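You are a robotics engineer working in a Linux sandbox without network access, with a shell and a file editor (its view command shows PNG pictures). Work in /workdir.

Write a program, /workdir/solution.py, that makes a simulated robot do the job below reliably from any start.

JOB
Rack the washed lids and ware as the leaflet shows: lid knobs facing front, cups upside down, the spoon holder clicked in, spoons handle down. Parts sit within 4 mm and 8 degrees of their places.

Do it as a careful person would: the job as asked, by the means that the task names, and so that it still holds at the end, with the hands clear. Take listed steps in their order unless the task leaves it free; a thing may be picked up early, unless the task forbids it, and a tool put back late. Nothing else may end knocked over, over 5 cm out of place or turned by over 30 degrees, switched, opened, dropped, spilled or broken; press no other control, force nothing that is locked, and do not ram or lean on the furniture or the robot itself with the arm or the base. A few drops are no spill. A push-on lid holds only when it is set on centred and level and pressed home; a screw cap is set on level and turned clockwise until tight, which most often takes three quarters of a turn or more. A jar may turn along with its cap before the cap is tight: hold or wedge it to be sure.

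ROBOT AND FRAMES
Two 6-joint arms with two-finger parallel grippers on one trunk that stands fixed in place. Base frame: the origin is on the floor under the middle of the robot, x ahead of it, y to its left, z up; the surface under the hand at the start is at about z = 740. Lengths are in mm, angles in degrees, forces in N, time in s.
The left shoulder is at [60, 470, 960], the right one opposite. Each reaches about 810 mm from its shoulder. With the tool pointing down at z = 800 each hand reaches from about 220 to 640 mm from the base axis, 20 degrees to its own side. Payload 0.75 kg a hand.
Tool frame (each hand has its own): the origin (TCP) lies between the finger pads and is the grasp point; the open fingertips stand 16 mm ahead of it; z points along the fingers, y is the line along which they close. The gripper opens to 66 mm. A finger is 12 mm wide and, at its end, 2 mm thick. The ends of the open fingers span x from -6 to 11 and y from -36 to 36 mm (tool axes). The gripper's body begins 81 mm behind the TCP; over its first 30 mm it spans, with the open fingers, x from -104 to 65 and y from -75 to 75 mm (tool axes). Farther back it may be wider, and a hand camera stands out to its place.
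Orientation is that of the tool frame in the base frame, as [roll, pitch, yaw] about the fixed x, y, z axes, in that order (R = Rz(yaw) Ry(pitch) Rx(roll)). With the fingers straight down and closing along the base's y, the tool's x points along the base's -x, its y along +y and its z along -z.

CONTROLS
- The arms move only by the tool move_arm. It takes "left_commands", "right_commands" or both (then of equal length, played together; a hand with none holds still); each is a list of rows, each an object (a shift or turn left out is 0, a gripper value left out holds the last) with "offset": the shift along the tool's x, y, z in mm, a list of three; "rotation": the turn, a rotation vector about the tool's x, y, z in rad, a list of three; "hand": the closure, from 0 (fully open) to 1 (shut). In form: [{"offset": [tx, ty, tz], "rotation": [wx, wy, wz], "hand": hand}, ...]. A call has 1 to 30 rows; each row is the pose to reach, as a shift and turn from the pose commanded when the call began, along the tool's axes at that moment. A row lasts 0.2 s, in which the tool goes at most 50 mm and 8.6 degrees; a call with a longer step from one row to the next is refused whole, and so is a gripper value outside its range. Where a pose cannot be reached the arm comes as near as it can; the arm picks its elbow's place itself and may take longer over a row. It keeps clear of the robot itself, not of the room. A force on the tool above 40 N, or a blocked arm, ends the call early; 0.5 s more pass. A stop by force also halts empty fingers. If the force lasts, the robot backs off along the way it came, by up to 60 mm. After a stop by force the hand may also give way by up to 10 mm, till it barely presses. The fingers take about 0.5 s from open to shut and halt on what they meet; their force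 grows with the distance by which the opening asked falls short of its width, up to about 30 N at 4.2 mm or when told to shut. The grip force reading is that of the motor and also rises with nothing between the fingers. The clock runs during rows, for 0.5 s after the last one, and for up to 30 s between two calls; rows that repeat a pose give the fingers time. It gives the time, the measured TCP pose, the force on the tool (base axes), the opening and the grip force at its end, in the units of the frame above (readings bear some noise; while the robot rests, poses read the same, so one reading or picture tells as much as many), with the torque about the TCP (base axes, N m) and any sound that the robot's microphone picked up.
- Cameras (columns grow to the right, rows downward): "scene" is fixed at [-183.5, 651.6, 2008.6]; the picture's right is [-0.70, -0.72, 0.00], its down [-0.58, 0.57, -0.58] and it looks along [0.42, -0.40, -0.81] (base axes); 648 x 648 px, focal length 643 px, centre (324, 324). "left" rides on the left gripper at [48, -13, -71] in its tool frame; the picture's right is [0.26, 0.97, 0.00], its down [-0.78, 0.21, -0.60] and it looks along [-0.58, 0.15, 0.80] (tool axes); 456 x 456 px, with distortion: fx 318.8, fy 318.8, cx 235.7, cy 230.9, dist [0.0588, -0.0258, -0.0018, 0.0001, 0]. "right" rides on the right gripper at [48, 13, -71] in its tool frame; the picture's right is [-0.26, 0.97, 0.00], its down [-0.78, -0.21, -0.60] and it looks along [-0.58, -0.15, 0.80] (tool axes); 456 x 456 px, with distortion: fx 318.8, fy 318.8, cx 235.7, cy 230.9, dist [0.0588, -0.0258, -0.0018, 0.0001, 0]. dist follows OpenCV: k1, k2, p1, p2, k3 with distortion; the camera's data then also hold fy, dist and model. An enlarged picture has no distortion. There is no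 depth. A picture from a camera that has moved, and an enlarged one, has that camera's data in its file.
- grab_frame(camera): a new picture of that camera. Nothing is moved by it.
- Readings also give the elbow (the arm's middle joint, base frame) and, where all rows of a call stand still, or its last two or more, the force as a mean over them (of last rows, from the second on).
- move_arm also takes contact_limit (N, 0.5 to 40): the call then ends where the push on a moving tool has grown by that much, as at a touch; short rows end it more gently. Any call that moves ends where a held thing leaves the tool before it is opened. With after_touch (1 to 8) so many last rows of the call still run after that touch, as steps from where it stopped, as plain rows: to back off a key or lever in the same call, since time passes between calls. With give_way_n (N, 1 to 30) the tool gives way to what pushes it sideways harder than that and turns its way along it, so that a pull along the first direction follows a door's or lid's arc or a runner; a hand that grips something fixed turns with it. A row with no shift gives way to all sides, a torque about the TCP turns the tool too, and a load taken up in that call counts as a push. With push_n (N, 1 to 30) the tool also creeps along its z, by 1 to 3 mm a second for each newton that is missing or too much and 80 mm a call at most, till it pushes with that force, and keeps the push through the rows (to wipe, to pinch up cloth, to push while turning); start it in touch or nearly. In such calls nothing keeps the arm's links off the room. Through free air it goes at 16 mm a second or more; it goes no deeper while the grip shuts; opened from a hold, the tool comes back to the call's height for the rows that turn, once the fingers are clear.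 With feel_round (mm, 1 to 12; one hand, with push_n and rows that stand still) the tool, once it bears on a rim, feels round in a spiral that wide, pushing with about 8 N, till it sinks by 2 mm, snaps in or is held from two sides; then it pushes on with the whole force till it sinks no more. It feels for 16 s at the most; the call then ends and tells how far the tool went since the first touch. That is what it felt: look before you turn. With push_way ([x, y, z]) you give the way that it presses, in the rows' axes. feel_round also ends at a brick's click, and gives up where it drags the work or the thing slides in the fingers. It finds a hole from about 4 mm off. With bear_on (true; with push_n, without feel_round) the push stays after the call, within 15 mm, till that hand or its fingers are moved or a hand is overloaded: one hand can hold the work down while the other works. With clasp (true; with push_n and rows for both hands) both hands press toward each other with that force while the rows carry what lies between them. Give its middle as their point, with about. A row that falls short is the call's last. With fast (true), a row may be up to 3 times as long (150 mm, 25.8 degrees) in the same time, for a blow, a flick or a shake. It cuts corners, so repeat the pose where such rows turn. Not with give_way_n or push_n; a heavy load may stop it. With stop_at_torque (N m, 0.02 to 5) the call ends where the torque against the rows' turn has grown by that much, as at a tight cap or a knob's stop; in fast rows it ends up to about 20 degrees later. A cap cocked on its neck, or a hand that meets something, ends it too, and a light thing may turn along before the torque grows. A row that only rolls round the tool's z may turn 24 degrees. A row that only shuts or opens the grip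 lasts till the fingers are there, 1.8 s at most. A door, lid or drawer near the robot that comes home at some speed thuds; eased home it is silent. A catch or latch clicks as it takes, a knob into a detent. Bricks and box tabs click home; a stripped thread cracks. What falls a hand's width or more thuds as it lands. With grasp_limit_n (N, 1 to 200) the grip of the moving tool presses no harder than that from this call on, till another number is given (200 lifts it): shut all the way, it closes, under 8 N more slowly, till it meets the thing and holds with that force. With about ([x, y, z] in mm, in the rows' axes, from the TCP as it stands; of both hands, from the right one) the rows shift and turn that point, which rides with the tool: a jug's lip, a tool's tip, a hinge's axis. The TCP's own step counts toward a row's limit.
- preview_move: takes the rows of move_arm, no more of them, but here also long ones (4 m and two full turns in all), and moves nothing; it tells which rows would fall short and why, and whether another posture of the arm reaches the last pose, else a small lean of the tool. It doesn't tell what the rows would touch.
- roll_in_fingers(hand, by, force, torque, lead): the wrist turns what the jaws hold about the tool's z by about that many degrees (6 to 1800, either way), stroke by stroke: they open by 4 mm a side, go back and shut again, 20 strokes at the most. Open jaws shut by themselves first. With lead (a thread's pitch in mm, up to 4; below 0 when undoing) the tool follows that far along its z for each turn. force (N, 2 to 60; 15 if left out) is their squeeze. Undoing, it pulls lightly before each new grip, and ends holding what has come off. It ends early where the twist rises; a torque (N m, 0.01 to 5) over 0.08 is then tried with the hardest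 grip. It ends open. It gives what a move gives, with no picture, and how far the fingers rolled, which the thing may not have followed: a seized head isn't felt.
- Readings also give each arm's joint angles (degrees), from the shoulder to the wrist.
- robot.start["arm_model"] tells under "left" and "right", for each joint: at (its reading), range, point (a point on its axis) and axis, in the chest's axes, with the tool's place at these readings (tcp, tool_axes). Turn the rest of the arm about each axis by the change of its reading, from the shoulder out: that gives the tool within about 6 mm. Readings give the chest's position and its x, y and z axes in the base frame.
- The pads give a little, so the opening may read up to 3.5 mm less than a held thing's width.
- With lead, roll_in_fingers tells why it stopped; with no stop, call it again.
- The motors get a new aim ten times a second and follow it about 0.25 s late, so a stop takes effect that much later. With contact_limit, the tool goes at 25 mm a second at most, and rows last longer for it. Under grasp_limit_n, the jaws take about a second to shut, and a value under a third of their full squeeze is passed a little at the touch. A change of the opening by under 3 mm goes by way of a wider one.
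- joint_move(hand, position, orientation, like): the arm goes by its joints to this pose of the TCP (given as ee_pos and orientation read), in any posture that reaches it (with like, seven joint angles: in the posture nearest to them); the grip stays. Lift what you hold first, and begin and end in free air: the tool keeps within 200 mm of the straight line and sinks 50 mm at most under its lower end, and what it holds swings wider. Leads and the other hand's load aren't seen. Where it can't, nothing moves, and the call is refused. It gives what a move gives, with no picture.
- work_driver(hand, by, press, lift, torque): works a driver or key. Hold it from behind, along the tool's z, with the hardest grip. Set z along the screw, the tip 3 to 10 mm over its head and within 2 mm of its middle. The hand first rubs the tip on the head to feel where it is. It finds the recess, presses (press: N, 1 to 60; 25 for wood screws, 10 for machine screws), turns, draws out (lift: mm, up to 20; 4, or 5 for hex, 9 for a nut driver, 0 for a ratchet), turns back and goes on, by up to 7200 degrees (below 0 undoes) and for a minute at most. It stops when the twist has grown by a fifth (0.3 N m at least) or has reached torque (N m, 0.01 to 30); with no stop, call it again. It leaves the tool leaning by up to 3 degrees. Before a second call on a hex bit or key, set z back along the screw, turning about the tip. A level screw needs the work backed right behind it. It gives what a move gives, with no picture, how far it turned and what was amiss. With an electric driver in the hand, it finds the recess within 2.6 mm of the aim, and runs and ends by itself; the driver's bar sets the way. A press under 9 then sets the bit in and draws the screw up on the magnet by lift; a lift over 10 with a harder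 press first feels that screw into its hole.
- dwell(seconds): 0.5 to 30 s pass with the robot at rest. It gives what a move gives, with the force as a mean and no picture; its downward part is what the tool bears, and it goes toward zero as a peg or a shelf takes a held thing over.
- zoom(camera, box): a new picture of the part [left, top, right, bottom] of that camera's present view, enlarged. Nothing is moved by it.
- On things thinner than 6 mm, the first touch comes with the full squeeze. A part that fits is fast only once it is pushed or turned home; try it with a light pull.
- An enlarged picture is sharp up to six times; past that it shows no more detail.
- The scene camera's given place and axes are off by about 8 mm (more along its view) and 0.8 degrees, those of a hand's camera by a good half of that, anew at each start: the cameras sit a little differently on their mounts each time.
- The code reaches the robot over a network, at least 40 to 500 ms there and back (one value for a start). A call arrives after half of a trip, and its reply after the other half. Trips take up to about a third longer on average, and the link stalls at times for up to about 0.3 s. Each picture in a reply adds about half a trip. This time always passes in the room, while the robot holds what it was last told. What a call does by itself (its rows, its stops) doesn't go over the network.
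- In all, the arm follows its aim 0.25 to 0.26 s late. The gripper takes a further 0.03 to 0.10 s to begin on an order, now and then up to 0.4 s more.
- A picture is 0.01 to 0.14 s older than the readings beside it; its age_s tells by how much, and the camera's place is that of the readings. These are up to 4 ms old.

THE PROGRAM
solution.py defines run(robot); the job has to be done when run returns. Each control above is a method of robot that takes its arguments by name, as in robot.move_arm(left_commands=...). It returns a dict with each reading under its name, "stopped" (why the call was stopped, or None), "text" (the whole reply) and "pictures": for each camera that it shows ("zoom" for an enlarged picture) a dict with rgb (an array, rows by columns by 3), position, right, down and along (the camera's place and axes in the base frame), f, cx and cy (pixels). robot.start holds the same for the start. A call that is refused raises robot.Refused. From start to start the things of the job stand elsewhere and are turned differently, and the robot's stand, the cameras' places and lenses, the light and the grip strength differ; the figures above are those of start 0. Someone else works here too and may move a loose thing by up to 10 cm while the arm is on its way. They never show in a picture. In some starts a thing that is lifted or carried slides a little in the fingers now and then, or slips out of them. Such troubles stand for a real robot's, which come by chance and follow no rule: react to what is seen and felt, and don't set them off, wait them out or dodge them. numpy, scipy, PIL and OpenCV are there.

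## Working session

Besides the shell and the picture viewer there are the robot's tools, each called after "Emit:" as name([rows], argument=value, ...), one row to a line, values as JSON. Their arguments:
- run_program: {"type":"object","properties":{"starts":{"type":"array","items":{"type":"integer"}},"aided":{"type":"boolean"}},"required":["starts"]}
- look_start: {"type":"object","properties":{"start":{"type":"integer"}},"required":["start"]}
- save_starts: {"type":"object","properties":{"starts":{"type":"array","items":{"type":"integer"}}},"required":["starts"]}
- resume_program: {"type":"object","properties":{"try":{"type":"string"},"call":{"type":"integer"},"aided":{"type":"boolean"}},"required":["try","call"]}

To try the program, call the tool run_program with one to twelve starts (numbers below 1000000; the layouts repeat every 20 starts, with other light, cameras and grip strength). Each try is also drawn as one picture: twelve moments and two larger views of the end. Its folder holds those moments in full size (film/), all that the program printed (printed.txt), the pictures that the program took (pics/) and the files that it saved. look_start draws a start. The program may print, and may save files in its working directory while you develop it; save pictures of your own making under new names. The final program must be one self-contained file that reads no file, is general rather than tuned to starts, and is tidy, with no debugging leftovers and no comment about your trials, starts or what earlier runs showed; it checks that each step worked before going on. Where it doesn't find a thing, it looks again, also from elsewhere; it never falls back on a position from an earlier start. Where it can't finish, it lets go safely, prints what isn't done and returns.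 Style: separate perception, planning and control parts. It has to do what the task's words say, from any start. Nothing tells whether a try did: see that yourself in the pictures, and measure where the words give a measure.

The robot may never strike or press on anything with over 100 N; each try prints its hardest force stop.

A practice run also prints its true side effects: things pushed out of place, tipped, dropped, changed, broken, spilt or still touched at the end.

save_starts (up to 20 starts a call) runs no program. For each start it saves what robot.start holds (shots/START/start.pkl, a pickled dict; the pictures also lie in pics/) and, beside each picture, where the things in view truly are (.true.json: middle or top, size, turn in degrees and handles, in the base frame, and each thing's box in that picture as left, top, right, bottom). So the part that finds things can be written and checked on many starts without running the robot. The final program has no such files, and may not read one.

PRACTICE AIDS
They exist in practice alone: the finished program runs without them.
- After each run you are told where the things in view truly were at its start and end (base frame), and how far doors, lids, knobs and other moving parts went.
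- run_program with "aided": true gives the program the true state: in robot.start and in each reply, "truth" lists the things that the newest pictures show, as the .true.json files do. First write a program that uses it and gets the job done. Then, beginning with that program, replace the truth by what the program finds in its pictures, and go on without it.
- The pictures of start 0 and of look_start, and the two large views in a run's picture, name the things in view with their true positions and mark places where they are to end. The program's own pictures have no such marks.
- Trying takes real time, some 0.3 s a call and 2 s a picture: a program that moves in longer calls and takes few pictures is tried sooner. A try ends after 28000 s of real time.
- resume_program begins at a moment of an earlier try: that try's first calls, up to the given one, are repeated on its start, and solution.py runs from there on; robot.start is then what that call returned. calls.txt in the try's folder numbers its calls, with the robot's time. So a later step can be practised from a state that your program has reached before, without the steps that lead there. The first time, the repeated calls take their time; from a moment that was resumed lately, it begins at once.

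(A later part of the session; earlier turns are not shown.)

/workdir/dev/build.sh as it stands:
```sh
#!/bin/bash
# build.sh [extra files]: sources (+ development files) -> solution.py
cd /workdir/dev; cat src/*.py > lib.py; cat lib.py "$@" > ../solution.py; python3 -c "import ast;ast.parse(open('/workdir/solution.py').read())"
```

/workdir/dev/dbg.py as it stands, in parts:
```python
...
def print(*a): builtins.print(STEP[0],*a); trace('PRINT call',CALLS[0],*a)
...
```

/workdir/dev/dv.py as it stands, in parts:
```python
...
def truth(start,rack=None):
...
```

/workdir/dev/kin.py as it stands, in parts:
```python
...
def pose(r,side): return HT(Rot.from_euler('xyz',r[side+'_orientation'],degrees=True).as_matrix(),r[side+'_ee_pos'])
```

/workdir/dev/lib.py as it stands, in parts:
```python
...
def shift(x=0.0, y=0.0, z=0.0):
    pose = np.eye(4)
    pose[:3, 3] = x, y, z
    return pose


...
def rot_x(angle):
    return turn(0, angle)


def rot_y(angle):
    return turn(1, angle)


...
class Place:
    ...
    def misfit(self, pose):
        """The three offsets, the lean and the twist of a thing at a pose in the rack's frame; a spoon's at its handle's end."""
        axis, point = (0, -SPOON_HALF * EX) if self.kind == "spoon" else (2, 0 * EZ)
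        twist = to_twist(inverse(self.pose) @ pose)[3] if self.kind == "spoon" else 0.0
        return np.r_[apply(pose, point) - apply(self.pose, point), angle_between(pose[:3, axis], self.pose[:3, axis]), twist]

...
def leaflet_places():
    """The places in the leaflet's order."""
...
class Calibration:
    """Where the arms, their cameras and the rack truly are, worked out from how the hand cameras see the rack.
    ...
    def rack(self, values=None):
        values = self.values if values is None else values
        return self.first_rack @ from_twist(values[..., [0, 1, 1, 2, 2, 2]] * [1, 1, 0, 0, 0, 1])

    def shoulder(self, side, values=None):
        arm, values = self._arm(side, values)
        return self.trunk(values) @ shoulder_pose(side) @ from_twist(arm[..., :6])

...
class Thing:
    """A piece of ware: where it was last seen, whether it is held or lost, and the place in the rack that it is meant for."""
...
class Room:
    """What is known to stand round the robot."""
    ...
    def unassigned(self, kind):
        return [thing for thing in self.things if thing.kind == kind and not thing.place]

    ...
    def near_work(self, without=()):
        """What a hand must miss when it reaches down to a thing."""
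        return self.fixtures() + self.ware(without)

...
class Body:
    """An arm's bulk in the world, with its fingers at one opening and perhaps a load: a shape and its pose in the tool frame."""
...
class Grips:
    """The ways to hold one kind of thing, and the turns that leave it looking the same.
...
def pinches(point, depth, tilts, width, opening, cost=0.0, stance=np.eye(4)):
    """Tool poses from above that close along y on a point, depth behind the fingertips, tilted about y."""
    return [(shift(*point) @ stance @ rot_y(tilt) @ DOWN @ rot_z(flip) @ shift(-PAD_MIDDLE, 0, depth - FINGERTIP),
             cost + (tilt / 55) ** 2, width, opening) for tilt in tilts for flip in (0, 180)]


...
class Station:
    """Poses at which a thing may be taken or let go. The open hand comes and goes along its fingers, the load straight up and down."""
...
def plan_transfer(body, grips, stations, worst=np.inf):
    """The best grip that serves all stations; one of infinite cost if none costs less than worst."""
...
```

```bash
cd /workdir/dev; cat sim2.py; echo ------; cat sim.py | head -120; ls; ls /workdir /workdir/runs 2>/dev/null | head -40
```

```text
"""Dry run with spoons that come out askew at first."""
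src=open('sim.py').read()
src=src.replace("Job.inspect=inspect;","""
cnt={}
def inspect2(self,side,thing,place):
    inspect(self,side,thing,place)
    if thing.kind=='spoon' and self.seated(thing):
        cnt[thing]=cnt.get(thing,0)+1
        if cnt[thing]==1:
            foot=self.room.rack@thing.place.pose@shift(-SPOON_HALF)@rot_y(90)
            tw=thing.place.misfit(inverse(self.room.rack)@thing.pose)[4]; legs.append('%+.0f'%tw); thing.pose=foot@rot_z(tw)@shift(-5)@rot_y(11.5)@rot_y(-90)@shift(SPOON_HALF)
tu=Job.touch_up
def touch_up(self,thing):
    n=cnt.get(thing,0); G.clear(); tu(self,thing); legs.append('t' if cnt.get(thing,0)>n else 'X'); legs.append(''.join(G))
G=[]
pk=Job.pick
def pick(self,side,thing,start,end):
    pk(self,side,thing,start,end)
    if thing.kind=='spoon':
        T=inverse(self.arms[side].hold.pose); G.append('(%s w%.0f x%.0f)'%(side[0],self.arms[side].hold.width+1,apply(T,[PAD_MIDDLE,0,FINGERTIP-5])[0]))
Job.pick=pick; Job.touch_up=touch_up
Job.inspect=inspect2;""")
exec(src)
------
"""Dry run of the job logic: ideal kinematic robot, perception replaced by the truth (no physics)."""
from dv import *
import lib, traceback
start=int(sys.argv[1]); S=pickle.load(open('/workdir/shots/%d/start.pkl'%start,'rb'))
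T={}
for n in ('scene','left','right'):
    for t in json.load(open('/workdir/shots/%d/pics/000_%s.true.json'%(start,n)))['things']: T[(t['name'],tuple(t['centre']))]=t
r=[t for t in T.values() if t['name']=='draining rack'][0]; R=shift(r['centre'][0],r['centre'][1])@rot_z(r['yaw']+90)
things=[(KIND[t['name']],shift(t['centre'][0],t['centre'][1],t['foot_top_z'][0]-740 if KIND[t['name']]!='spoon' else t['centre'][2]-740)@rot_z(t['yaw'])) for t in T.values() if t['name'] in KIND]
class Rob:
    start=S
    class Refused(Exception): pass
rows=[0]; pics=[0]
def play(self,aims): rows[0]+=len(aims)+2.5; self.aim=aims[-1]; self.mind_load()
def follow(self,path):
    if np.isnan(path).any(): raise Setback('cannot reach')
    rows[0]+=len(path)+2.5; self.readings=path[-1]; self.mind_load()
Arm.follow=follow; Arm.take_command=lambda self:None; Arm.pause=lambda self:None
def set_opening(self,o): self.width=o if o else W[0]
W=[0]; Arm.set_opening=set_opening
ap=Job.approach
def approach(self,*a):
    tool,grip=ap(self,*a); W[0]=grip.width-1; return tool,grip
Job.approach=approach
def take(self,name,points=None,border=0,without=None):
    pics[0]+=1; c=self.camera(name,without); return c
Cameras.take=take
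def prepare(self):
    self.calibration.first_rack=self.room.rack=self.room.site=R; self.cameras.scene_trusted=True
    for s in SIDES: self.stand_by(s)
    self.room.things=[Thing(k,p) for k,p in things]; self.room.surveyed=True
Job.prepare=prepare; Job.sight=lambda *a:True; lib.is_gone=lambda *a:False; Job.check_grip=lambda *a,**k:True; Job.survey=lambda *a:None; Job.check_rack=lambda s:None; Job.seen_caught=lambda *a:False
def inspect(self,side,thing,place):
    self.watch(side,thing)
    if thing.kind=='spoon' and self.room.in_rack(thing.pose[:3,3]): thing.pose=shift(z=5)@thing.pose
    if thing.kind=='holder': thing.pose=self.room.rack@thing.place.pose
    if 'lid' in thing.kind and self.seated(thing): thing.pose=shift(*apply(thing.pose,[0,0,0]))@thing.pose@shift(*-apply(thing.pose,[0,0,0])*0)@np.eye(4) if 0 else thing.pose
Job.inspect=inspect; Job.review=lambda s:None; Job.seek=lambda s,t:setattr(t,'lost',False) or True
ld=Arm.let_down
bd=Arm.bed
Arm.bed=lambda self,*a:max(bd(self,*a),-1.0)
pp=lib.plan_path; M=[]
def plan_path(body,s,g,o,m):
    t=time.time(); r=pp(body,s,g,o,m)
    if r is None: M.append('%.0f(%.0fs)'%(m,time.time()-t))
    return r
lib.plan_path=plan_path
fl=Job.fill
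def fill(self,place):
    t=time.time(); M.clear(); legs.clear(); fl(self,place); out.append('%s:%s%s'%(place.kind[:2],''.join(legs),' '+','.join(M) if M else ''))
legs=[]; out=[]; ca=Job.carry
def carry(self,side,st): legs.append(side[0].upper()+('' if st.place else '^' if st.taker else '.')); return ca(self,side,st)
Job.carry=carry; Job.fill=fill
t=time.time(); run(Rob); print(start,len(things),' '.join(out),'| rows %d pics %d cpu %.0f'%(rows[0],pics[0],time.time()-t))
C0.pkl
C15.pkl
C2.pkl
b1.py
base0.py
base1.py
build.sh
cal.pkl
d1.py
d2.py
dbg.py
dbg_old.py
dv.py
e1.py
e2.py
ev.py
ev2.py
ev3.py
f1.py
f2.py
f3.py
fh.py
fh2.py
fh3.py
fh4.py
fl.py
g1.py
g2.py
g3.py
ga.py
gr.py
hd.py
k1.pkl
k1.py
k2.py
kin.py
lib.py
logm.py
m1.py
m2.py
mk.py
mont.py
p1.py
p2.py
p3.py
p4.py
p5.py
p6.py
p7.py
p8.py
p9.py
prof.py
rk0.py
rk1.pkl
rk1.py
rk2.pkl
rk2.py
rk3.pkl
rk3.py
rp.py
s1.py
sb.py
sb2.py
sb3.py
sf.py
side.py
sim.py
sim2.py
sim3.py
sp1.py
src
src_old5
src_old6
src_old7
src_old8
src_old9
st1.py
sw.py
t1.py
t5.py
v1.py
v2.py
v3.py
vlib.py
x1.py
x2.py
x3.py
x4.py
xa.py
xb.py
xc.py
xr.py
xt.py
/workdir:
dev
pics
runs
shots
solution.py
start0

/workdir/runs:
002_start1
003_start0
004_start0
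005_start0
005_start15
005_start2
006_start0
007_start0
008_start0
009_start0
010_start15
010_start2
010_start31
010_start38
010_start65
010_start9
011_start3
012_start3
013_start3
014_start3
015_start3
015_start47
016_start3
017_start3
018_start3
019_start3
020_start3
021_start3
022_start3
023_start3
```

```bash
cd /workdir/dev; cat dbg.py; cat mk.py; cat gr.py; cat sw.py; cat dv.py
```

```text
import pickle, time, traceback, base64, zlib, builtins, sys
_LOGF=open('trace.txt','w')
def trace(*a): builtins.print(*a,file=_LOGF,flush=True)
def print(*a): builtins.print(STEP[0],*a); trace('PRINT call',CALLS[0],*a)
np.set_printoptions(precision=1,suppress=True,linewidth=220)
LOG=[]; VIEWS=[]; QUIET=[True]; CALLS=[0]; CHECK={}; MOVES=[]; TRUTH=[]; SERVO=[]; STEP=['prep']; JOB=[]; LASTPIC=[None]; NOW=[0]; PLACES=leaflet_places(); GOES=[]
def vid(view): return view.id
def wrap(cls,name):
    def deco(f):
        old=getattr(cls,name); setattr(cls,name,lambda *a,**k:f(old,*a,**k))
    return deco
@wrap(Cameras,'take')
def _(old,self,name,*a,**k):
    v=old(self,name,*a,**k); v.id=len(VIEWS)
    VIEWS.append(dict(name=name,file=LASTPIC[0],call=CALLS[0],pic=dict(f=v.focal,cx=v.centre[0]+.5,cy=v.centre[1]+.5,dist=v.lens),pose=v.pose,blockers=(v.blockers.poses,v.blockers.halves,v.blockers.rounds))); return v
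_OTH={}
def others_id(o):
    key=(o.poses.tobytes(),o.halves.tobytes())
    return _OTH.setdefault(hash(key),(o.poses,o.halves,o.rounds))
@wrap(Fit,'__init__')
def _(old,self,shape,guess,spread,views,others=Solids(),pivot=None,search=True,**k):
    old(self,shape,guess,spread,views,others,pivot,search,**k)
    kind=[k for k,s in SHAPES.items() if s is shape]; kind=kind[0] if kind else 'rack'; by=sys._getframe(2).f_code.co_name; by2=sys._getframe(3).f_code.co_name
    if search or kind=='rack' or by2=='is_gone' and self.seen>.6 and self.support<.7:
        LOG.append(dict(kind=kind,guess=guess,spread=spread,views=[vid(v) for v in views],others=others_id(others),pivot=pivot,search=search,pose=self.pose,support=self.support,supports=self.supports,seen=self.seen,call=CALLS[0],by=by2,score=self.score))
        trace('  fit#%d'%(len(LOG)-1),'c%d'%CALLS[0],by2,kind,LOG[-1]['views'],'sup %.2f'%self.support,{k:int(100*v) for k,v in self.supports.items()},'seen %.1f'%self.seen,'tw',self.twist)
@wrap(Arm,'settle')
def _(old,self,tool,tol=1.0,points=np.zeros((1,3)),*a,**k):
    n=CALLS[0]; m0=self.miss(tool,points).mean(0); r=old(self,tool,tol,points,*a,**k); trace('  settle',m0,'->',self.miss(tool,points).mean(0),'%d calls'%(CALLS[0]-n)); return r
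@wrap(Arm,'let_down')
def _(old,self,tool,heights,points,*a,**k):
    out=[]; sl=self.follow
    def slide(path):
        sl(path); t=self.body.tool(path[-1]); m=self.miss(t,points).mean(0); out.append('%.0f:(%.1f %.1f %.1f|%.0f)'%(t[2,3]-tool[2,3],*m,self.reply[self.side+'_ft_force'][2]))
    self.follow=slide
    try: r=old(self,tool,heights,points,*a,**k)
    finally: del self.follow; trace('  down c%d'%CALLS[0],' '.join(out))
    return r
@wrap(Arm,'set_opening')
def _(old,self,o,**k):
    old(self,o,**k)
    if o==0: trace('  shut c%d %s: width %.1f force %.1f'%(CALLS[0],self.side,self.width,self.reply[self.side+'_gripper_force']),'az %.0f el %.0f'%(math.degrees(math.atan2(self.tool[1,2],self.tool[0,2])),math.degrees(math.asin(-self.tool[2,2]))),self.joints.round())
@wrap(Arm,'follow')
def _(old,self,path):
    j0=self.joints.copy()
    try: old(self,path)
    finally: SERVO.append(dict(call=CALLS[0],side=self.side,j0=j0,goal=path[-1],j1=self.joints.copy(),path=np.float32(path),n=len(path),width=self.width,held=(self.thing.kind,self.hold.pose) if self.thing else None))
for _n in ('seek','put_away','click_in','let_go','review','survey','calibrate','withdraw'):
    def _mk(n):
        @wrap(Job,n)
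        def _(old,self,*a,**k):
            trace(' >',n,*[x for x in a if isinstance(x,str)],'c%d'%CALLS[0]); return old(self,*a,**k)
    _mk(_n)
@wrap(Job,'carry')
def _(old,self,side,station):
    trace(' > carry',side,'to',station.place.name if station.place else ('air' if station.taker else 'spot'),station.poses[0][:3,3],'c%d'%CALLS[0]); return old(self,side,station)
@wrap(Job,'recover')
def _(old,self,trouble):
    trace(''.join(traceback.format_list([f for f in traceback.extract_tb(trouble.__traceback__) if f.name not in('_','<lambda>')][-3:])) if not isinstance(trouble,Setback) else '  in '+' '.join(f.name for f in traceback.extract_tb(trouble.__traceback__) if f.name not in('_','<lambda>'))); old(self,trouble)
class Proxy:
    def __init__(self,robot): self.robot=robot; self.start=robot.start; self.Refused=robot.Refused
    def __getattr__(self,name):
        def call(**k):
            r=getattr(self.robot,name)(**k); CALLS[0]+=1; t=r['text']; NOW[0]=r.get('time',NOW[0])
            MOVES.append((CALLS[0],name,list(k),{a:b for a,b in r.items() if a not in('pictures','truth','text')}))
            extra=[l for l in t.split('\n') if not l.startswith(('left_','right_','time','chest','left joints','right joints')) and l.strip() and name not in('zoom','grab_frame')]
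            if name in('zoom','grab_frame'):
                LASTPIC[0]='%03d_%s.png'%(CALLS[0],'zoom' if name=='zoom' else k['camera'])
                if 'truth' in r: TRUTH.append((CALLS[0],r['truth']))
            if r.get('stopped') or any(w in t.lower() for w in ('heard','leant','reach')): trace('  !! call',CALLS[0],name,' / '.join(extra)[:200])
            return r
        return call
def snapshot(job):
    A={s:dict({k:v for k,v in a.__dict__.items() if k not in('robot','calibration','hold','reply')},hold=dict(a.hold.__dict__,thing=job.room.things.index(a.thing)) if a.hold else None) for s,a in job.arms.items()}
    return zlib.compress(pickle.dumps(dict(call=CALLS[0],cal=job.calibration.__dict__,arms=A,scene=(job.cameras.scene_pose,job.cameras.scene_trusted),lenses={n:dict(p,rgb=np.zeros(np.shape(p['rgb']),np.uint8)) for n,p in job.cameras.lenses.items()},
        room={k:v for k,v in job.room.__dict__.items() if k!='things'},things=[(t.kind,{k:v for k,v in t.__dict__.items() if k not in('shape','place')},t.place.name if t.place else None) for t in job.room.things])))
def restore(robot,blob):
    d=pickle.loads(zlib.decompress(base64.b64decode(blob))); robot.start=dict(robot.start,pictures=d['lenses']); job=Job(robot); CALLS[0]=d['call']
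    job.calibration.__dict__.update(d['cal']); job.room.__dict__.update(d['room']); job.cameras.scene_pose,job.cameras.scene_trusted=d['scene']
    for kind,dd,pl in d['things']:
        t=Thing(kind,dd['pose']); t.__dict__.update(dd); t.place=next((p for p in PLACES if p.name==pl),None); job.room.things.append(t)
    for s,a in job.arms.items():
        e=d['arms'][s]; h=e.pop('hold',None); a.__dict__.update(e)
        if h: a.hold=Hold(**dict(h,thing=job.room.things[h['thing']]))
    return job
def dump():
    job=JOB[0]; pickle.dump(dict(views=VIEWS,fits=LOG,check=CHECK,moves=MOVES,truth=TRUTH,servo=SERVO,rack=job.room.rack,things=[(t.kind,t.pose,t.place.name if t.place else None) for t in job.room.things],shoulders={s:job.calibration.shoulder(s) for s in SIDES}),open('log.pkl','wb'))
@wrap(Job,'__init__')
def _(old,self,robot): old(self,robot); JOB[:]=[self]
@wrap(Job,'fill')
def _(old,self,place):
    i=[p.name for p in PLACES].index(place.name); STEP[0]='[%d]'%i; CHECK[i if i not in CHECK else i+100]=snapshot(self); dump(); trace('STEP',i,place.kind,'call',CALLS[0],'t %.0f cpu %.0f'%(NOW[0],time.process_time()))
    old(self,place); t=self.room.meant_for(place)
    if t:
        P=inverse(self.room.rack)@t.pose
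        trace('  RESULT',i,place.name,'OK' if self.filled(place) else 'FAIL',place.misfit(P),'yaw %.0f'%math.degrees(math.atan2(-P[1,2],-P[0,2])) if place.kind=='spoon' else '')
_run=run
def run(robot):
    t0=time.time()
    try: _run(Proxy(robot))
    except Exception: print(traceback.format_exc()[-700:])
    print('calls %d t %.0f cpu %.0f real %.0f'%(CALLS[0],NOW[0],time.process_time(),time.time()-t0)); dump()
"""mk.py: dev build; mk.py RUN KEY [extra.py]: build that resumes from a checkpoint"""
import sys,pickle,glob,base64,zlib,subprocess
extra=[a for a in sys.argv if a.endswith('.py')][1:]; A=[a for a in sys.argv if not a.endswith('.py')]
txt=''
if A:
    f=glob.glob('/workdir/runs/%s*/log.pkl'%A[0])[0]; b=pickle.load(open(f,'rb'))['check'][int(A[1])]
    print('try',f.split('/')[-2],'call',pickle.loads(zlib.decompress(b))['call'])
    txt='\ndef _run(robot):\n    job=restore(robot,%r); job.work_through(PLACES[:%s])\n'%(base64.b64encode(b).decode(),A[2] if len(A)>2 else 14)
open('/tmp/run.py','w').write(txt)
subprocess.run(['./build.sh','dbg.py',*extra,'/tmp/run.py'],cwd='/workdir/dev')
"""gr.py RUN: the grip of every spoon pinch in the spoon's frame"""
from dv import *
import re
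for d in sorted(sum([glob.glob('/workdir/runs/%s_start*'%a) for a in sys.argv[1:]],[])):
    L=load(d.split('/')[-1]); txt=open(d+'/trace.txt').read(); out=''
    for c,side,w in re.findall(r'shut c(\d+) (\w+): width ([\d.]+)',txt):
        c=int(c); F=[f for f in L['fits'] if f['call']<c and f['kind']!='rack']
        if not F or F[-1]['kind']!='spoon': continue
        s=[s for s in L['servo'] if s['side']==side and s['call']<=c][-1]; T=Body(side,L['shoulders'][side],20).tool(s['j1']); G=inverse(F[-1]['pose'])@T
        p=apply(G,[PAD_MIDDLE,0,FINGERTIP])
        if p[0]<30: continue
        y=G[:3,1]*np.sign(G[1,1]); out+='\n    c%d %s roll %3.0f tilt %2.0f tip %s -> w %s'%(c,'lying' if F[-1]['pose'][2,3]<40 else 'stand',math.degrees(math.atan2(y[2],y[1])),math.degrees(math.atan2(-G[0,2],-G[2,2])),p.round(1),w)
    print(d[-3:],out)
"""sw.py RUN: when do racked spoons change"""
from dv import *
PL=leaflet_places()
for d in sorted(sum([glob.glob('/workdir/runs/%s*'%a) for a in sys.argv[1:]],[])):
    L=load(d.split('/')[-1]); last={}; out=[]
    for c,tr in L['truth']:
        for t in tr:
            if 'dessert' in t['name'] and 825<t['centre'][2]<835:
                p=apply(inverse(L['rack']),np.array(t['centre'])-[0,0,740]); k=int(np.argmin([norm(p-q.pose[:3,3]) for q in PL[5:9]])); v=np.r_[(p-PL[5+k].pose[:3,3])[:2],t['tilt']]
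                if k not in last or abs(v-last[k]).max()>1.6: out.append('t%d@%d(%.0f %.0f %d)'%(k+1,c,*v)); last[k]=v
    print(d[-3:],' '.join(out))
from lib import *
import pickle, json, time, sys, glob
from PIL import Image
np.set_printoptions(precision=2,suppress=True,linewidth=200)
def tile(ims,nc,out='/tmp/a.png'):
    h=max(i.shape[0] for i in ims); w=max(i.shape[1] for i in ims)
    W=np.zeros((h*((len(ims)+nc-1)//nc),w*nc,3),np.uint8)
    for k,i in enumerate(ims): W[h*(k//nc):h*(k//nc)+i.shape[0],w*(k%nc):w*(k%nc)+i.shape[1]]=i
    Image.fromarray(W).save(out)
def show(view,items,size=456,crop=None,label='',gamma=.75,others=Solids(),raw=False):
    """items: (shape,pose); crop: margin factor round the first item"""
    pts=[]
    for shape,pose in items:
        o=Outline(shape,pose,view,others)
        if len(o): pts.append((o.trace(pose)[0],o.match(pose,.9*max(1.5,.8*o.scale))[3]))
    n=view.rgb.shape[0]; c=np.array([n/2,n/2]); h=n/2
    if crop and pts: lo,hi=pts[0][0].min(0),pts[0][0].max(0); c=(lo+hi)/2; h=min(max((hi-lo).max()/2*crop,20),n/2); c=np.clip(c,h,n-h)
    s=size/2/h; sg=-1 if view.pose[2,1]>0 else 1; s*=sg; M=np.array([[s,0,size/2-s*c[0]],[0,s,size/2-s*c[1]]])
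    im=cv2.warpAffine((255*(view.rgb/255)**gamma).astype(np.uint8),M,(size,size),flags=cv2.INTER_CUBIC)
    for u,f in ([] if raw else pts):
        for q,ok in zip(u@M[:,:2].T+M[:,2],f): cv2.circle(im,tuple(np.round(q*16).astype(int)),14,(0,255,0) if ok else (255,0,0),-1,cv2.LINE_AA,4)
    cv2.putText(im,label,(2,12),0,.45,(255,255,0),1,cv2.LINE_AA); return im
def rd(r,side):
    q=r[side+'_joint angles']; s=MIRROR[side]; return np.array([s*q[0],q[1],q[3],s*q[4],q[5],s*q[6]])
def pic_joints(pic,side,near): return nearest_joints(inverse(shoulder_pose(side))@camera_pose(pic)@inverse(camera_mount(side)),near)
KIND={'side plate':'plate','large pot lid':'large lid','medium pot lid':'medium lid','small pot lid':'small lid','tea tumbler':'tumbler','chutney bowl':'bowl','dessert spoon':'spoon','spoon holder':'holder'}
def mkview(v): return View(v['pic'],v['pose'],Solids(*v['blockers']))
def load(run):
    L=pickle.load(open(glob.glob('../runs/%s*/log.pkl'%run)[0],'rb')); L['start']=int(glob.glob('../runs/%s*/log.pkl'%run)[0].split('start')[1].split('/')[0]); return L
def truth(start,rack=None):
    T=json.load(open('/workdir/shots/%d/pics/000_scene.true.json'%(start%20)))['things']
    r=[t for t in T if t['name']=='draining rack'][0]; R=shift(r['centre'][0],r['centre'][1])@rot_z(r['yaw']+90)
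    M=np.eye(4) if rack is None else rack@inverse(R); out=[]
    for t in T:
        if t['name'] in KIND:
            k=KIND[t['name']]; z=t['foot_top_z'][0]-740 if k!='spoon' else t['centre'][2]-740
            out.append((k,M@shift(t['centre'][0],t['centre'][1],z)@rot_z(t['yaw'])))
    return out,M@R
def load(run):
    f=glob.glob('/workdir/runs/%s*/log.pkl'%run)[0]; L=pickle.load(open(f,'rb')); L['start']=int(f.split('start')[1].split('/')[0].split('_')[0]); L['dir']=f[:-7]
    for v in L['views']: v['dir']=L['dir']
    return L
def mkview(v):
    pic=v['pic'] if 'rgb' in v['pic'] else dict(v['pic'],rgb=np.array(Image.open(v['dir']+'pics/'+v['file']).convert('RGB')))
    return View(pic,v['pose'],Solids(*v['blockers']))
_load=load
def load(run):
    import os
    L=_load(run); fs=sorted((f for f in os.listdir(L['dir']+'pics') if f.endswith('png') and not f.startswith('000_')),key=lambda f:int(f.split('_')[0]))
    if len(fs)>=len(L['views']):
        for v,f in zip(L['views'],fs[len(fs)-len(L['views']):]): v['file']=f
    return L
```

```bash
cd /workdir/dev; ./build.sh; cat > ft.py <<'EOF'
"""feasibility of spoon transfers per layout"""
from dv import *
import lib
PL=leaflet_places()
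def room_for(start,upto):
    things,R=truth(start); room=Room(); room.rack=room.site=R; room.surveyed=True; room.things=[Thing(k,p) for k,p in things]
    for i,pl in enumerate(PL[:upto]):
        t=min(room.unassigned(pl.kind),key=lambda t:t.pose[0,3]); t.place=pl; t.pose=R@pl.aims[0]
        if i<4:
            lean=[-6,10,12,15][i]; c=pl.pose[:3,3]*[1,1,0]+[0,0,24]; t.pose=R@shift(*c)@rot_y(lean)@shift(*-c)@shift([1,-3,-3,-3][i])@pl.pose
    return room
def across(rolls,tilts=(20, 30, 38, 45, 60, 75)): return Grips([p for roll in rolls for p in pinches([51,0,-1],5.5,tilts,26.5,37,1.0,rot_x(roll))],rot_x([0]))
if __name__=='__main__':
  for start in map(int,sys.argv[1:]):
    cal=Calibration(); line='%2d '%start
    for k in (5,6):
        room=room_for(start,k); pl=PL[k]; t=min(room.unassigned('spoon'),key=lambda t:t.pose[0,3]); body=Body('right',cal.shoulder('right'),66)
        st=Station(t.pose,room.near_work([t])); line+=' | tube%d'%(k-4)
        tw=np.array([pl.misfit(a)[4] for a in pl.aims])
        for name,g in (('h',Grips([p for x in (4,10,16) for p in pinches([x,0,0],6,range(0,51,10),8,24)],rot_x([0]))),('r0',across([0])),('r4',across([-4,4])),('r8',across([-8,8]))):
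            res='--'
            for i in np.argsort(pl.costs)[:14]:
                tr=plan_transfer(body,g,[st,Station(room.rack@pl.aims[i],room.near_work([t]),pl.rise,0,pl)])
                if tr.tools is not None: res='%+3.0f%s(%.1f)'%(tw[i],'a' if i>=12 else ' ',tr.cost); break
            line+=' %s:%-9s'%(name,res)
    print(line,flush=True)
EOF
(python3 ft.py 0 1 2 3 4 5 6 7 8 9 > /tmp/f1.txt &  python3 ft.py 10 11 12 13 14 15 16 17 18 19 > /tmp/f2.txt; wait); cat /tmp/f1.txt /tmp/f2.txt
```

```text
 0  | tube1 h: +3 (2.0) r0: +0 (2.4) r4: +0 (1.7) r8: +0 (1.6) | tube2 h: +0 (0.1) r0: -0a(2.6) r4: -0a(2.1) r8: -0a(1.8)
 1  | tube1 h: +0 (1.8) r0: +0 (1.9) r4: +0 (1.6) r8: +0 (1.4) | tube2 h: +0 (0.0) r0: -0a(2.6) r4: -0a(2.1) r8: -0a(1.8)
 2  | tube1 h:+20 (0.2) r0: +6a(2.5) r4: +3 (2.7) r8: +0 (2.2) | tube2 h: +0 (0.8) r0: -0a(2.6) r4: -0a(2.1) r8: -0a(1.8)
 3  | tube1 h: +0 (2.0) r0: +0 (1.9) r4: +0 (1.6) r8: +0 (1.4) | tube2 h: +0 (0.0) r0: -0a(2.6) r4: -0a(2.1) r8: -0a(1.8)
 4  | tube1 h: +0 (2.0) r0: +0 (1.9) r4: +0 (1.6) r8: +0 (1.4) | tube2 h: +0 (0.0) r0: -0a(2.6) r4: -0a(2.1) r8: -0a(1.8)
 5  | tube1 h: +0 (2.1) r0: +0 (1.9) r4: +0 (1.6) r8: +0 (1.4) | tube2 h: +0 (0.0) r0: -0a(2.6) r4: -0a(2.1) r8: -0a(1.8)
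 6  | tube1 h: +0 (2.0) r0: +0 (1.9) r4: +0 (1.6) r8: +0 (1.7) | tube2 h: +0 (0.0) r0: -0a(2.6) r4: -0a(2.1) r8: -0a(1.8)
 7  | tube1 h: +3a(1.3) r0: +3 (2.4) r4: +0 (1.9) r8: +0 (1.5) | tube2 h: +0 (0.2) r0: -0a(2.6) r4: -0a(2.1) r8: -0a(1.8)
 8  | tube1 h: +0 (2.6) r0: +0 (1.9) r4: +0 (1.6) r8: +0 (1.4) | tube2 h: +0 (0.0) r0: -0a(2.6) r4: -0a(2.1) r8: -0a(1.8)
 9  | tube1 h:+20 (0.4) r0:+20 (1.9) r4: +3a(2.4) r8: +3 (2.0) | tube2 h: +3 (0.6) r0: -0a(2.7) r4: -0a(2.1) r8: -0a(1.8)
10  | tube1 h: +0 (2.9) r0: +0 (2.0) r4: +0 (1.6) r8: +0 (1.7) | tube2 h: +0 (0.1) r0: -0a(2.6) r4: -0a(2.1) r8: -0a(1.8)
11  | tube1 h: +0 (2.0) r0: +0 (1.9) r4: +0 (1.6) r8: +0 (1.4) | tube2 h: +0 (0.0) r0: -0a(2.6) r4: -0a(2.1) r8: -0a(1.8)
12  | tube1 h: +0 (2.1) r0: +0 (1.9) r4: +0 (1.6) r8: +0 (1.7) | tube2 h: +0 (0.0) r0: -0a(2.6) r4: -0a(2.1) r8: -0a(1.8)
13  | tube1 h: +0 (2.0) r0: +0 (1.9) r4: +0 (1.6) r8: +0 (1.4) | tube2 h: +0 (0.0) r0: -0a(2.6) r4: -0a(2.1) r8: -0a(1.8)
14  | tube1 h: +0 (2.0) r0: +0 (1.9) r4: +0 (1.7) r8: +0 (1.7) | tube2 h: +0 (0.0) r0: -0a(2.6) r4: -0a(2.1) r8: -0a(1.8)
15  | tube1 h: +0 (2.0) r0: +0 (1.8) r4: +0 (1.6) r8: +0 (1.7) | tube2 h: +0 (0.1) r0: -0a(2.6) r4: -0a(2.3) r8: -0a(3.7)
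16  | tube1 h: +0 (1.8) r0: +0 (1.9) r4: +0 (1.6) r8: +0 (1.4) | tube2 h: +0 (0.0) r0: -0a(2.6) r4: -0a(2.1) r8: -0a(1.8)
17  | tube1 h: +3 (2.4) r0: +0 (2.7) r4: +0 (1.7) r8: +0 (1.7) | tube2 h: +0 (0.1) r0: -0a(2.6) r4: -0a(2.1) r8: -0a(1.8)
18  | tube1 h: +0 (2.0) r0: +0 (1.9) r4: +0 (1.6) r8: +0 (1.4) | tube2 h: +0 (0.1) r0: -0a(2.6) r4: -0a(2.1) r8: -0a(1.8)
19  | tube1 h: +0 (2.0) r0: +0 (1.9) r4: +0 (1.6) r8: +0 (1.4) | tube2 h: +0 (0.0) r0: -0a(2.6) r4: -0a(2.1) r8: -0a(1.8)
```

```bash
cd /workdir/dev; cat hd.py; python3 hd.py 032 2>&1 | cut -c1-400 | head -30; python3 sw.py 032 | cut -c1-420
```

```text
from dv import *
import re
for d in sorted(glob.glob('/workdir/runs/029_start*')+glob.glob('/workdir/runs/03[01]_start*')):
    L=load(d.split('/')[-1]); M={m[0]:m[3] for m in L['moves']}; txt=open(d+'/trace.txt').read(); txt=txt[txt.index('STEP 4'):]; txt=txt[:txt.index('STEP 5')]
    c1=int(re.search(r'let_go \w+ c(\d+)',txt).group(1)); side=re.search(r'let_go (\w+)',txt).group(1); txt1=txt[:txt.index('let_go')]
    downs=[l for l in txt1.split('\n') if l.startswith('  down')]
    S=[s for s in L['servo'] if s['side']==side and s['call']<=c1 and s['held'] and s['held'][0]=='holder'][-4:]
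    B=Body(side,L['shoulders'][side],20); out=''
    for s in S:
        P=inverse(L['rack']@leaflet_places()[4].pose@rot_z(-90))@B.tool(s['j1'])@s['held'][1]; 
        out+=' (%.1f %.1f %.1f t%.1f w%.1f f%.0f)'%(*P[:3,3],P[0,2]/DEG,s['width'],M[s['call']][side+'_ft_force'][2])
    f=[f for f in L['fits'] if f['kind']=='holder' and f['call']>c1][0]; P=inverse(L['rack']@leaflet_places()[4].pose@rot_z(-90))@f['pose']
    print(d[-3:],len(downs),out,'-> %.1f %.1f %.1f t%.0f'%(*P[:3,3],angle_between(P[:3,2],EZ)),'snap' if 'snap' in txt1 else '')
100 3  (-1.0 -0.1 10.5 t-0.1 w22.4 f2) (-0.3 0.4 11.4 t-0.0 w22.4 f1) (0.4 0.1 8.8 t0.0 w22.4 f5) (0.5 0.3 7.2 t-0.1 w22.4 f7) -> 0.8 0.2 6.8 t0 
101 2  (-0.4 -0.6 11.5 t0.3 w22.4 f1) (0.2 -0.1 11.1 t0.0 w22.4 f-6) (0.2 -0.3 8.4 t-0.2 w22.4 f4) (0.4 -0.3 6.6 t-0.1 w22.4 f6) -> 0.7 0.3 7.0 t1 
102 3  (-0.3 0.9 10.9 t-0.0 w22.2 f1) (0.3 0.1 10.5 t-0.1 w22.2 f2) (-0.1 -0.5 5.4 t-0.1 w22.2 f1) (0.2 -0.5 5.1 t-0.1 w22.2 f4) -> 0.6 0.4 5.2 t1 
103 3  (1.8 0.8 10.0 t-0.5 w22.4 f-1) (-0.8 0.4 11.0 t0.0 w22.4 f-8) (-0.9 -0.4 8.3 t0.0 w22.4 f6) (0.4 -0.3 6.7 t-0.0 w22.4 f7) -> 0.4 0.6 6.6 t1 
104 2  (-0.5 0.8 12.0 t0.0 w22.4 f-0) (-0.1 0.3 11.5 t0.1 w22.4 f0) (0.1 -1.7 3.6 t0.2 w22.4 f4) (0.1 -1.6 3.6 t0.2 w22.4 f6) -> 1.1 -0.5 4.6 t1 
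105 2  (0.5 0.5 11.7 t-0.0 w22.4 f2) (-0.4 0.2 10.2 t0.1 w22.4 f-7) (-0.1 0.2 7.8 t-0.1 w22.4 f6) (0.9 0.2 6.8 t-0.1 w22.4 f7) -> 0.8 0.3 6.7 t0 
106 4  (-2.2 -0.0 10.5 t0.0 w23.8 f0) (-1.3 0.2 12.2 t-0.1 w23.8 f-0) (-0.4 0.4 9.3 t-0.2 w23.8 f5) (0.3 0.3 7.4 t-0.3 w23.8 f7) -> -9.0 0.0 4.9 t13 
107 2  (-1.0 0.0 9.9 t-0.1 w22.3 f3) (0.4 0.2 11.0 t-0.1 w22.3 f3) (-0.4 1.0 8.6 t0.2 w22.3 f5) (0.1 0.9 7.1 t-0.2 w22.3 f7) -> 0.6 0.3 7.1 t0 
108 2  (0.6 1.3 12.4 t-0.2 w22.5 f4) (-0.4 0.0 9.5 t0.2 w22.5 f-8) (0.3 0.1 8.0 t-0.1 w22.5 f6) (0.3 0.1 7.0 t-0.1 w22.5 f7) -> 0.4 0.4 7.1 t0 
109 2  (1.7 0.6 15.2 t-0.4 w22.3 f-7) (-0.6 0.3 11.3 t0.2 w22.3 f1) (-0.2 -1.0 3.5 t0.2 w22.3 f4) (-0.2 -1.4 3.2 t0.1 w22.3 f3) -> 0.5 -0.2 4.7 t1 
110 3  (1.3 0.4 13.2 t0.0 w22.1 f1) (0.2 0.3 11.3 t0.0 w22.1 f-6) (0.4 -0.3 7.9 t0.1 w22.1 f3) (0.6 -0.3 6.8 t0.2 w22.1 f7) -> 0.9 0.4 6.8 t1 
111 4  (0.5 -0.5 11.1 t0.1 w22.3 f-6) (-1.3 0.3 10.7 t0.3 w22.3 f-6) (-0.6 0.3 10.9 t-0.0 w22.3 f-3) (0.6 -0.1 7.0 t-0.6 w22.3 f8) -> 0.9 0.1 6.9 t1 
123 2  (0.8 -0.8 6.6 t-0.2 w22.4 f5) (0.6 -0.9 6.2 t-0.0 w22.4 f4) (0.3 -1.0 5.8 t0.0 w22.4 f5) (0.3 -1.0 5.7 t0.0 w22.4 f5) -> -1.0 0.5 6.9 t16 
124 2  (1.5 -1.6 1.4 t-0.1 w22.3 f-2) (1.8 -1.4 1.1 t-0.4 w22.3 f10) (1.5 -1.4 1.4 t-0.3 w22.3 f6) (1.5 -1.4 1.4 t-0.3 w22.3 f8) -> 2.5 1.5 6.4 t9 
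126 2  (1.0 -1.7 1.8 t-0.1 w23.9 f1) (0.8 -1.7 1.7 t0.0 w23.9 f1) (0.8 -1.8 1.6 t0.1 w23.9 f2) (0.8 -1.7 1.9 t0.1 w23.9 f-5) -> 1.3 0.4 4.3 t3 
128 4  (0.0 -0.7 7.3 t-0.1 w22.3 f3) (0.0 -0.7 7.3 t-0.1 w22.3 f3) (0.0 -0.7 7.2 t-0.1 w22.3 f4) (0.0 -0.7 7.2 t-0.1 w22.3 f3) -> 0.9 0.5 8.1 t2 
131 2  (0.8 -0.7 6.1 t-0.1 w22.4 f4) (0.6 -0.7 5.9 t0.1 w22.4 f5) (0.6 -0.7 5.8 t0.1 w22.1 f6) (0.7 -0.7 5.8 t0.1 w22.1 f6) -> 0.6 0.4 6.3 t1 
132 3  (0.9 -1.9 0.9 t0.0 w22.2 f4) (0.9 -1.9 0.9 t0.1 w22.2 f10) (1.0 -1.9 0.8 t0.0 w22.2 f1) (1.0 -1.9 0.9 t0.0 w22.2 f2) -> 0.8 0.3 3.7 t5 
133 2  (-0.1 -1.7 2.8 t0.1 w23.8 f7) (0.1 -1.4 2.8 t0.2 w23.8 f6) (0.2 -1.3 2.8 t0.2 w23.8 f7) (0.2 -1.3 2.8 t0.2 w23.8 f6) -> -0.1 -0.3 3.6 t2 
134 2  (-0.2 0.7 11.9 t-0.0 w24.1 f0) (-0.2 0.5 8.9 t-0.0 w24.1 f5) (-0.0 0.3 7.0 t0.1 w24.1 f7) (0.1 0.3 6.8 t0.1 w24.1 f7) -> 0.3 -0.0 6.6 t14 
135 2  (-0.4 0.4 8.7 t0.1 w23.9 f-7) (-0.7 0.2 8.6 t-0.2 w23.9 f-4) (0.2 0.2 7.0 t-0.3 w23.9 f4) (0.4 0.2 6.8 t-0.2 w23.9 f6) -> 0.9 0.1 6.5 t1 
136 2  (-2.5 0.2 8.6 t-0.0 w24.0 f4) (-1.2 0.2 6.9 t0.6 w24.0 f4) (-0.9 -0.1 6.4 t0.3 w24.0 f-5) (-0.8 0.1 6.5 t-0.0 w24.0 f-4) -> -0.1 0.0 6.9 t1 
138 2  (0.9 -0.3 5.9 t-0.2 w24.0 f7) (1.0 0.1 4.4 t-0.3 w24.0 f7) (0.8 0.2 4.4 t-0.2 w24.0 f4) (-0.4 -0.1 4.7 t0.1 w24.0 f2) -> -0.0 -0.2 4.8 t1 
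139 3  (1.3 -1.0 3.9 t0.0 w24.0 f4) (0.5 -1.3 3.5 t-0.2 w24.0 f-3) (1.5 -1.0 4.1 t0.1 w24.0 f4) (0.9 -1.5 3.7 t-0.2 w24.0 f-3) -> -0.3 -0.6 3.9 t1 
142 2  (1.6 -0.8 9.8 t-0.3 w22.4 f2) (4.2 0.2 8.8 t-0.6 w22.4 f5) (3.4 0.0 9.3 t-0.7 w22.4 f-5) (-0.1 0.1 7.6 t0.2 w22.4 f4) -> -1.5 -1.1 8.5 t4 
145 2  (0.7 -0.9 1.5 t-0.1 w22.4 f2) (0.1 -1.5 1.4 t0.1 w22.4 f-7) (-0.0 -1.6 1.4 t0.1 w22.4 f2) (-0.0 -1.6 1.5 t0.1 w22.4 f2) -> 0.6 -0.1 3.7 t2 
149 2  (0.7 -0.1 4.0 t0.0 w22.0 f6) (0.9 -0.1 4.1 t-0.3 w22.0 f-4) (0.4 -0.7 4.0 t0.0 w22.0 f3) (0.6 -0.5 3.9 t0.1 w22.0 f5) -> 0.6 -0.1 5.2 t1 
157 4  (0.3 0.1 6.5 t-0.1 w22.4 f3) (0.2 0.0 6.4 t-0.1 w22.4 f5) (0.1 0.0 6.3 t-0.1 w22.4 f5) (-0.2 -0.2 6.0 t-0.1 w22.4 f5) -> 0.3 0.2 5.9 t1 
202 t1@467(5 8 88) t2@521(7 9 86) t3@575(8 9 87) t1@610(6 8 86) t3@629(6 9 88) t4@629(7 8 88)
203 t2@575(-4 -8 86) t3@639(-5 -9 86) t4@687(-5 -8 85)
207 t2@508(15 -3 85) t3@555(15 -5 86) t4@602(14 -5 86) t2@619(16 -4 83)
209 t1@447(-1 -5 89) t1@503(1 -3 90) t1@515(2 6 97) t2@515(13 1 83) t3@562(13 0 86) t4@616(13 2 87)
212 t1@496(4 -1 86) t1@531(6 -1 85) t2@546(7 -2 86) t3@595(6 -1 86) t4@650(6 -1 87)
213 t2@467(11 1 86) t3@514(12 -1 86) t2@569(13 0 85) t3@569(14 -1 85) t4@569(12 -1 87)
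214 t1@398(10 -1 78) t1@432(8 -1 88) t1@465(10 -3 79) t1@498(8 -1 86) t2@547(8 -1 85) t3@598(8 -2 86) t4@650(8 -2 86)
215 t1@406(4 2 87) t2@455(6 2 86) t1@490(-16 1 106) t2@490(-0 2 88) t1@525(-10 1 101) t2@525(6 2 83) t1@538(-6 1 98) t2@538(10 2 80) t3@538(8 1 83) t1@592(-11 1 102) t2@592(6 1 78) t3@592(-8 4 98) t4@592(4 1 85)
216 t1@482(7 -3 86) t2@529(7 -2 86) t2@578(8 -2 84) t3@578(7 -3 86) t1@630(9 -3 85) t4@700(7 -2 87) t1@737(7 -3 86) t4@737(5 -3 87)
217 t1@465(7 0 86) t2@514(10 -1 79) t2@539(9 -3 79) t2@556(8 -1 86) t3@606(7 -1 87) t4@657(8 -1 86)
218 t1@424(11 3 81) t1@463(10 5 86) t2@517(12 6 86) t3@567(12 5 86) t4@618(12 4 86) t3@691(12 3 86) t4@691(13 5 83)
219 t1@436(4 -15 86) t2@489(4 -13 84) t3@537(2 -15 85) t4@588(1 -14 87) t2@631(3 -12 82)
```

```bash
cd /workdir/dev; cat sb3.py
```

```text
from dv import *
import collections
PL={p.name:p for p in leaflet_places()}
G=collections.defaultdict(list)
for f in sorted(glob.glob('/workdir/runs/03[01]_start*/exp.pkl')):
    for e in pickle.load(open(f,'rb')):
        g=e['grip']; k='flat' if abs(g[2,1])>.7 else 'across' if e['width']>15 else 'handle'
        if isinstance(e.get('w'),tuple): k+=str(e['w'])
        if 'misfit' in e and e['press']==5: G[k,e['first']].append((e['misfit'][3],e['misfit'][4]))
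for k,v in sorted(G.items(),key=str):
    v=np.array(v); print(k,len(v),'lean',np.sort(v[:,0]).round(0).astype(int).tolist(),'tw>6',[int(t) for t in v[:,1] if abs(t)>6])
```

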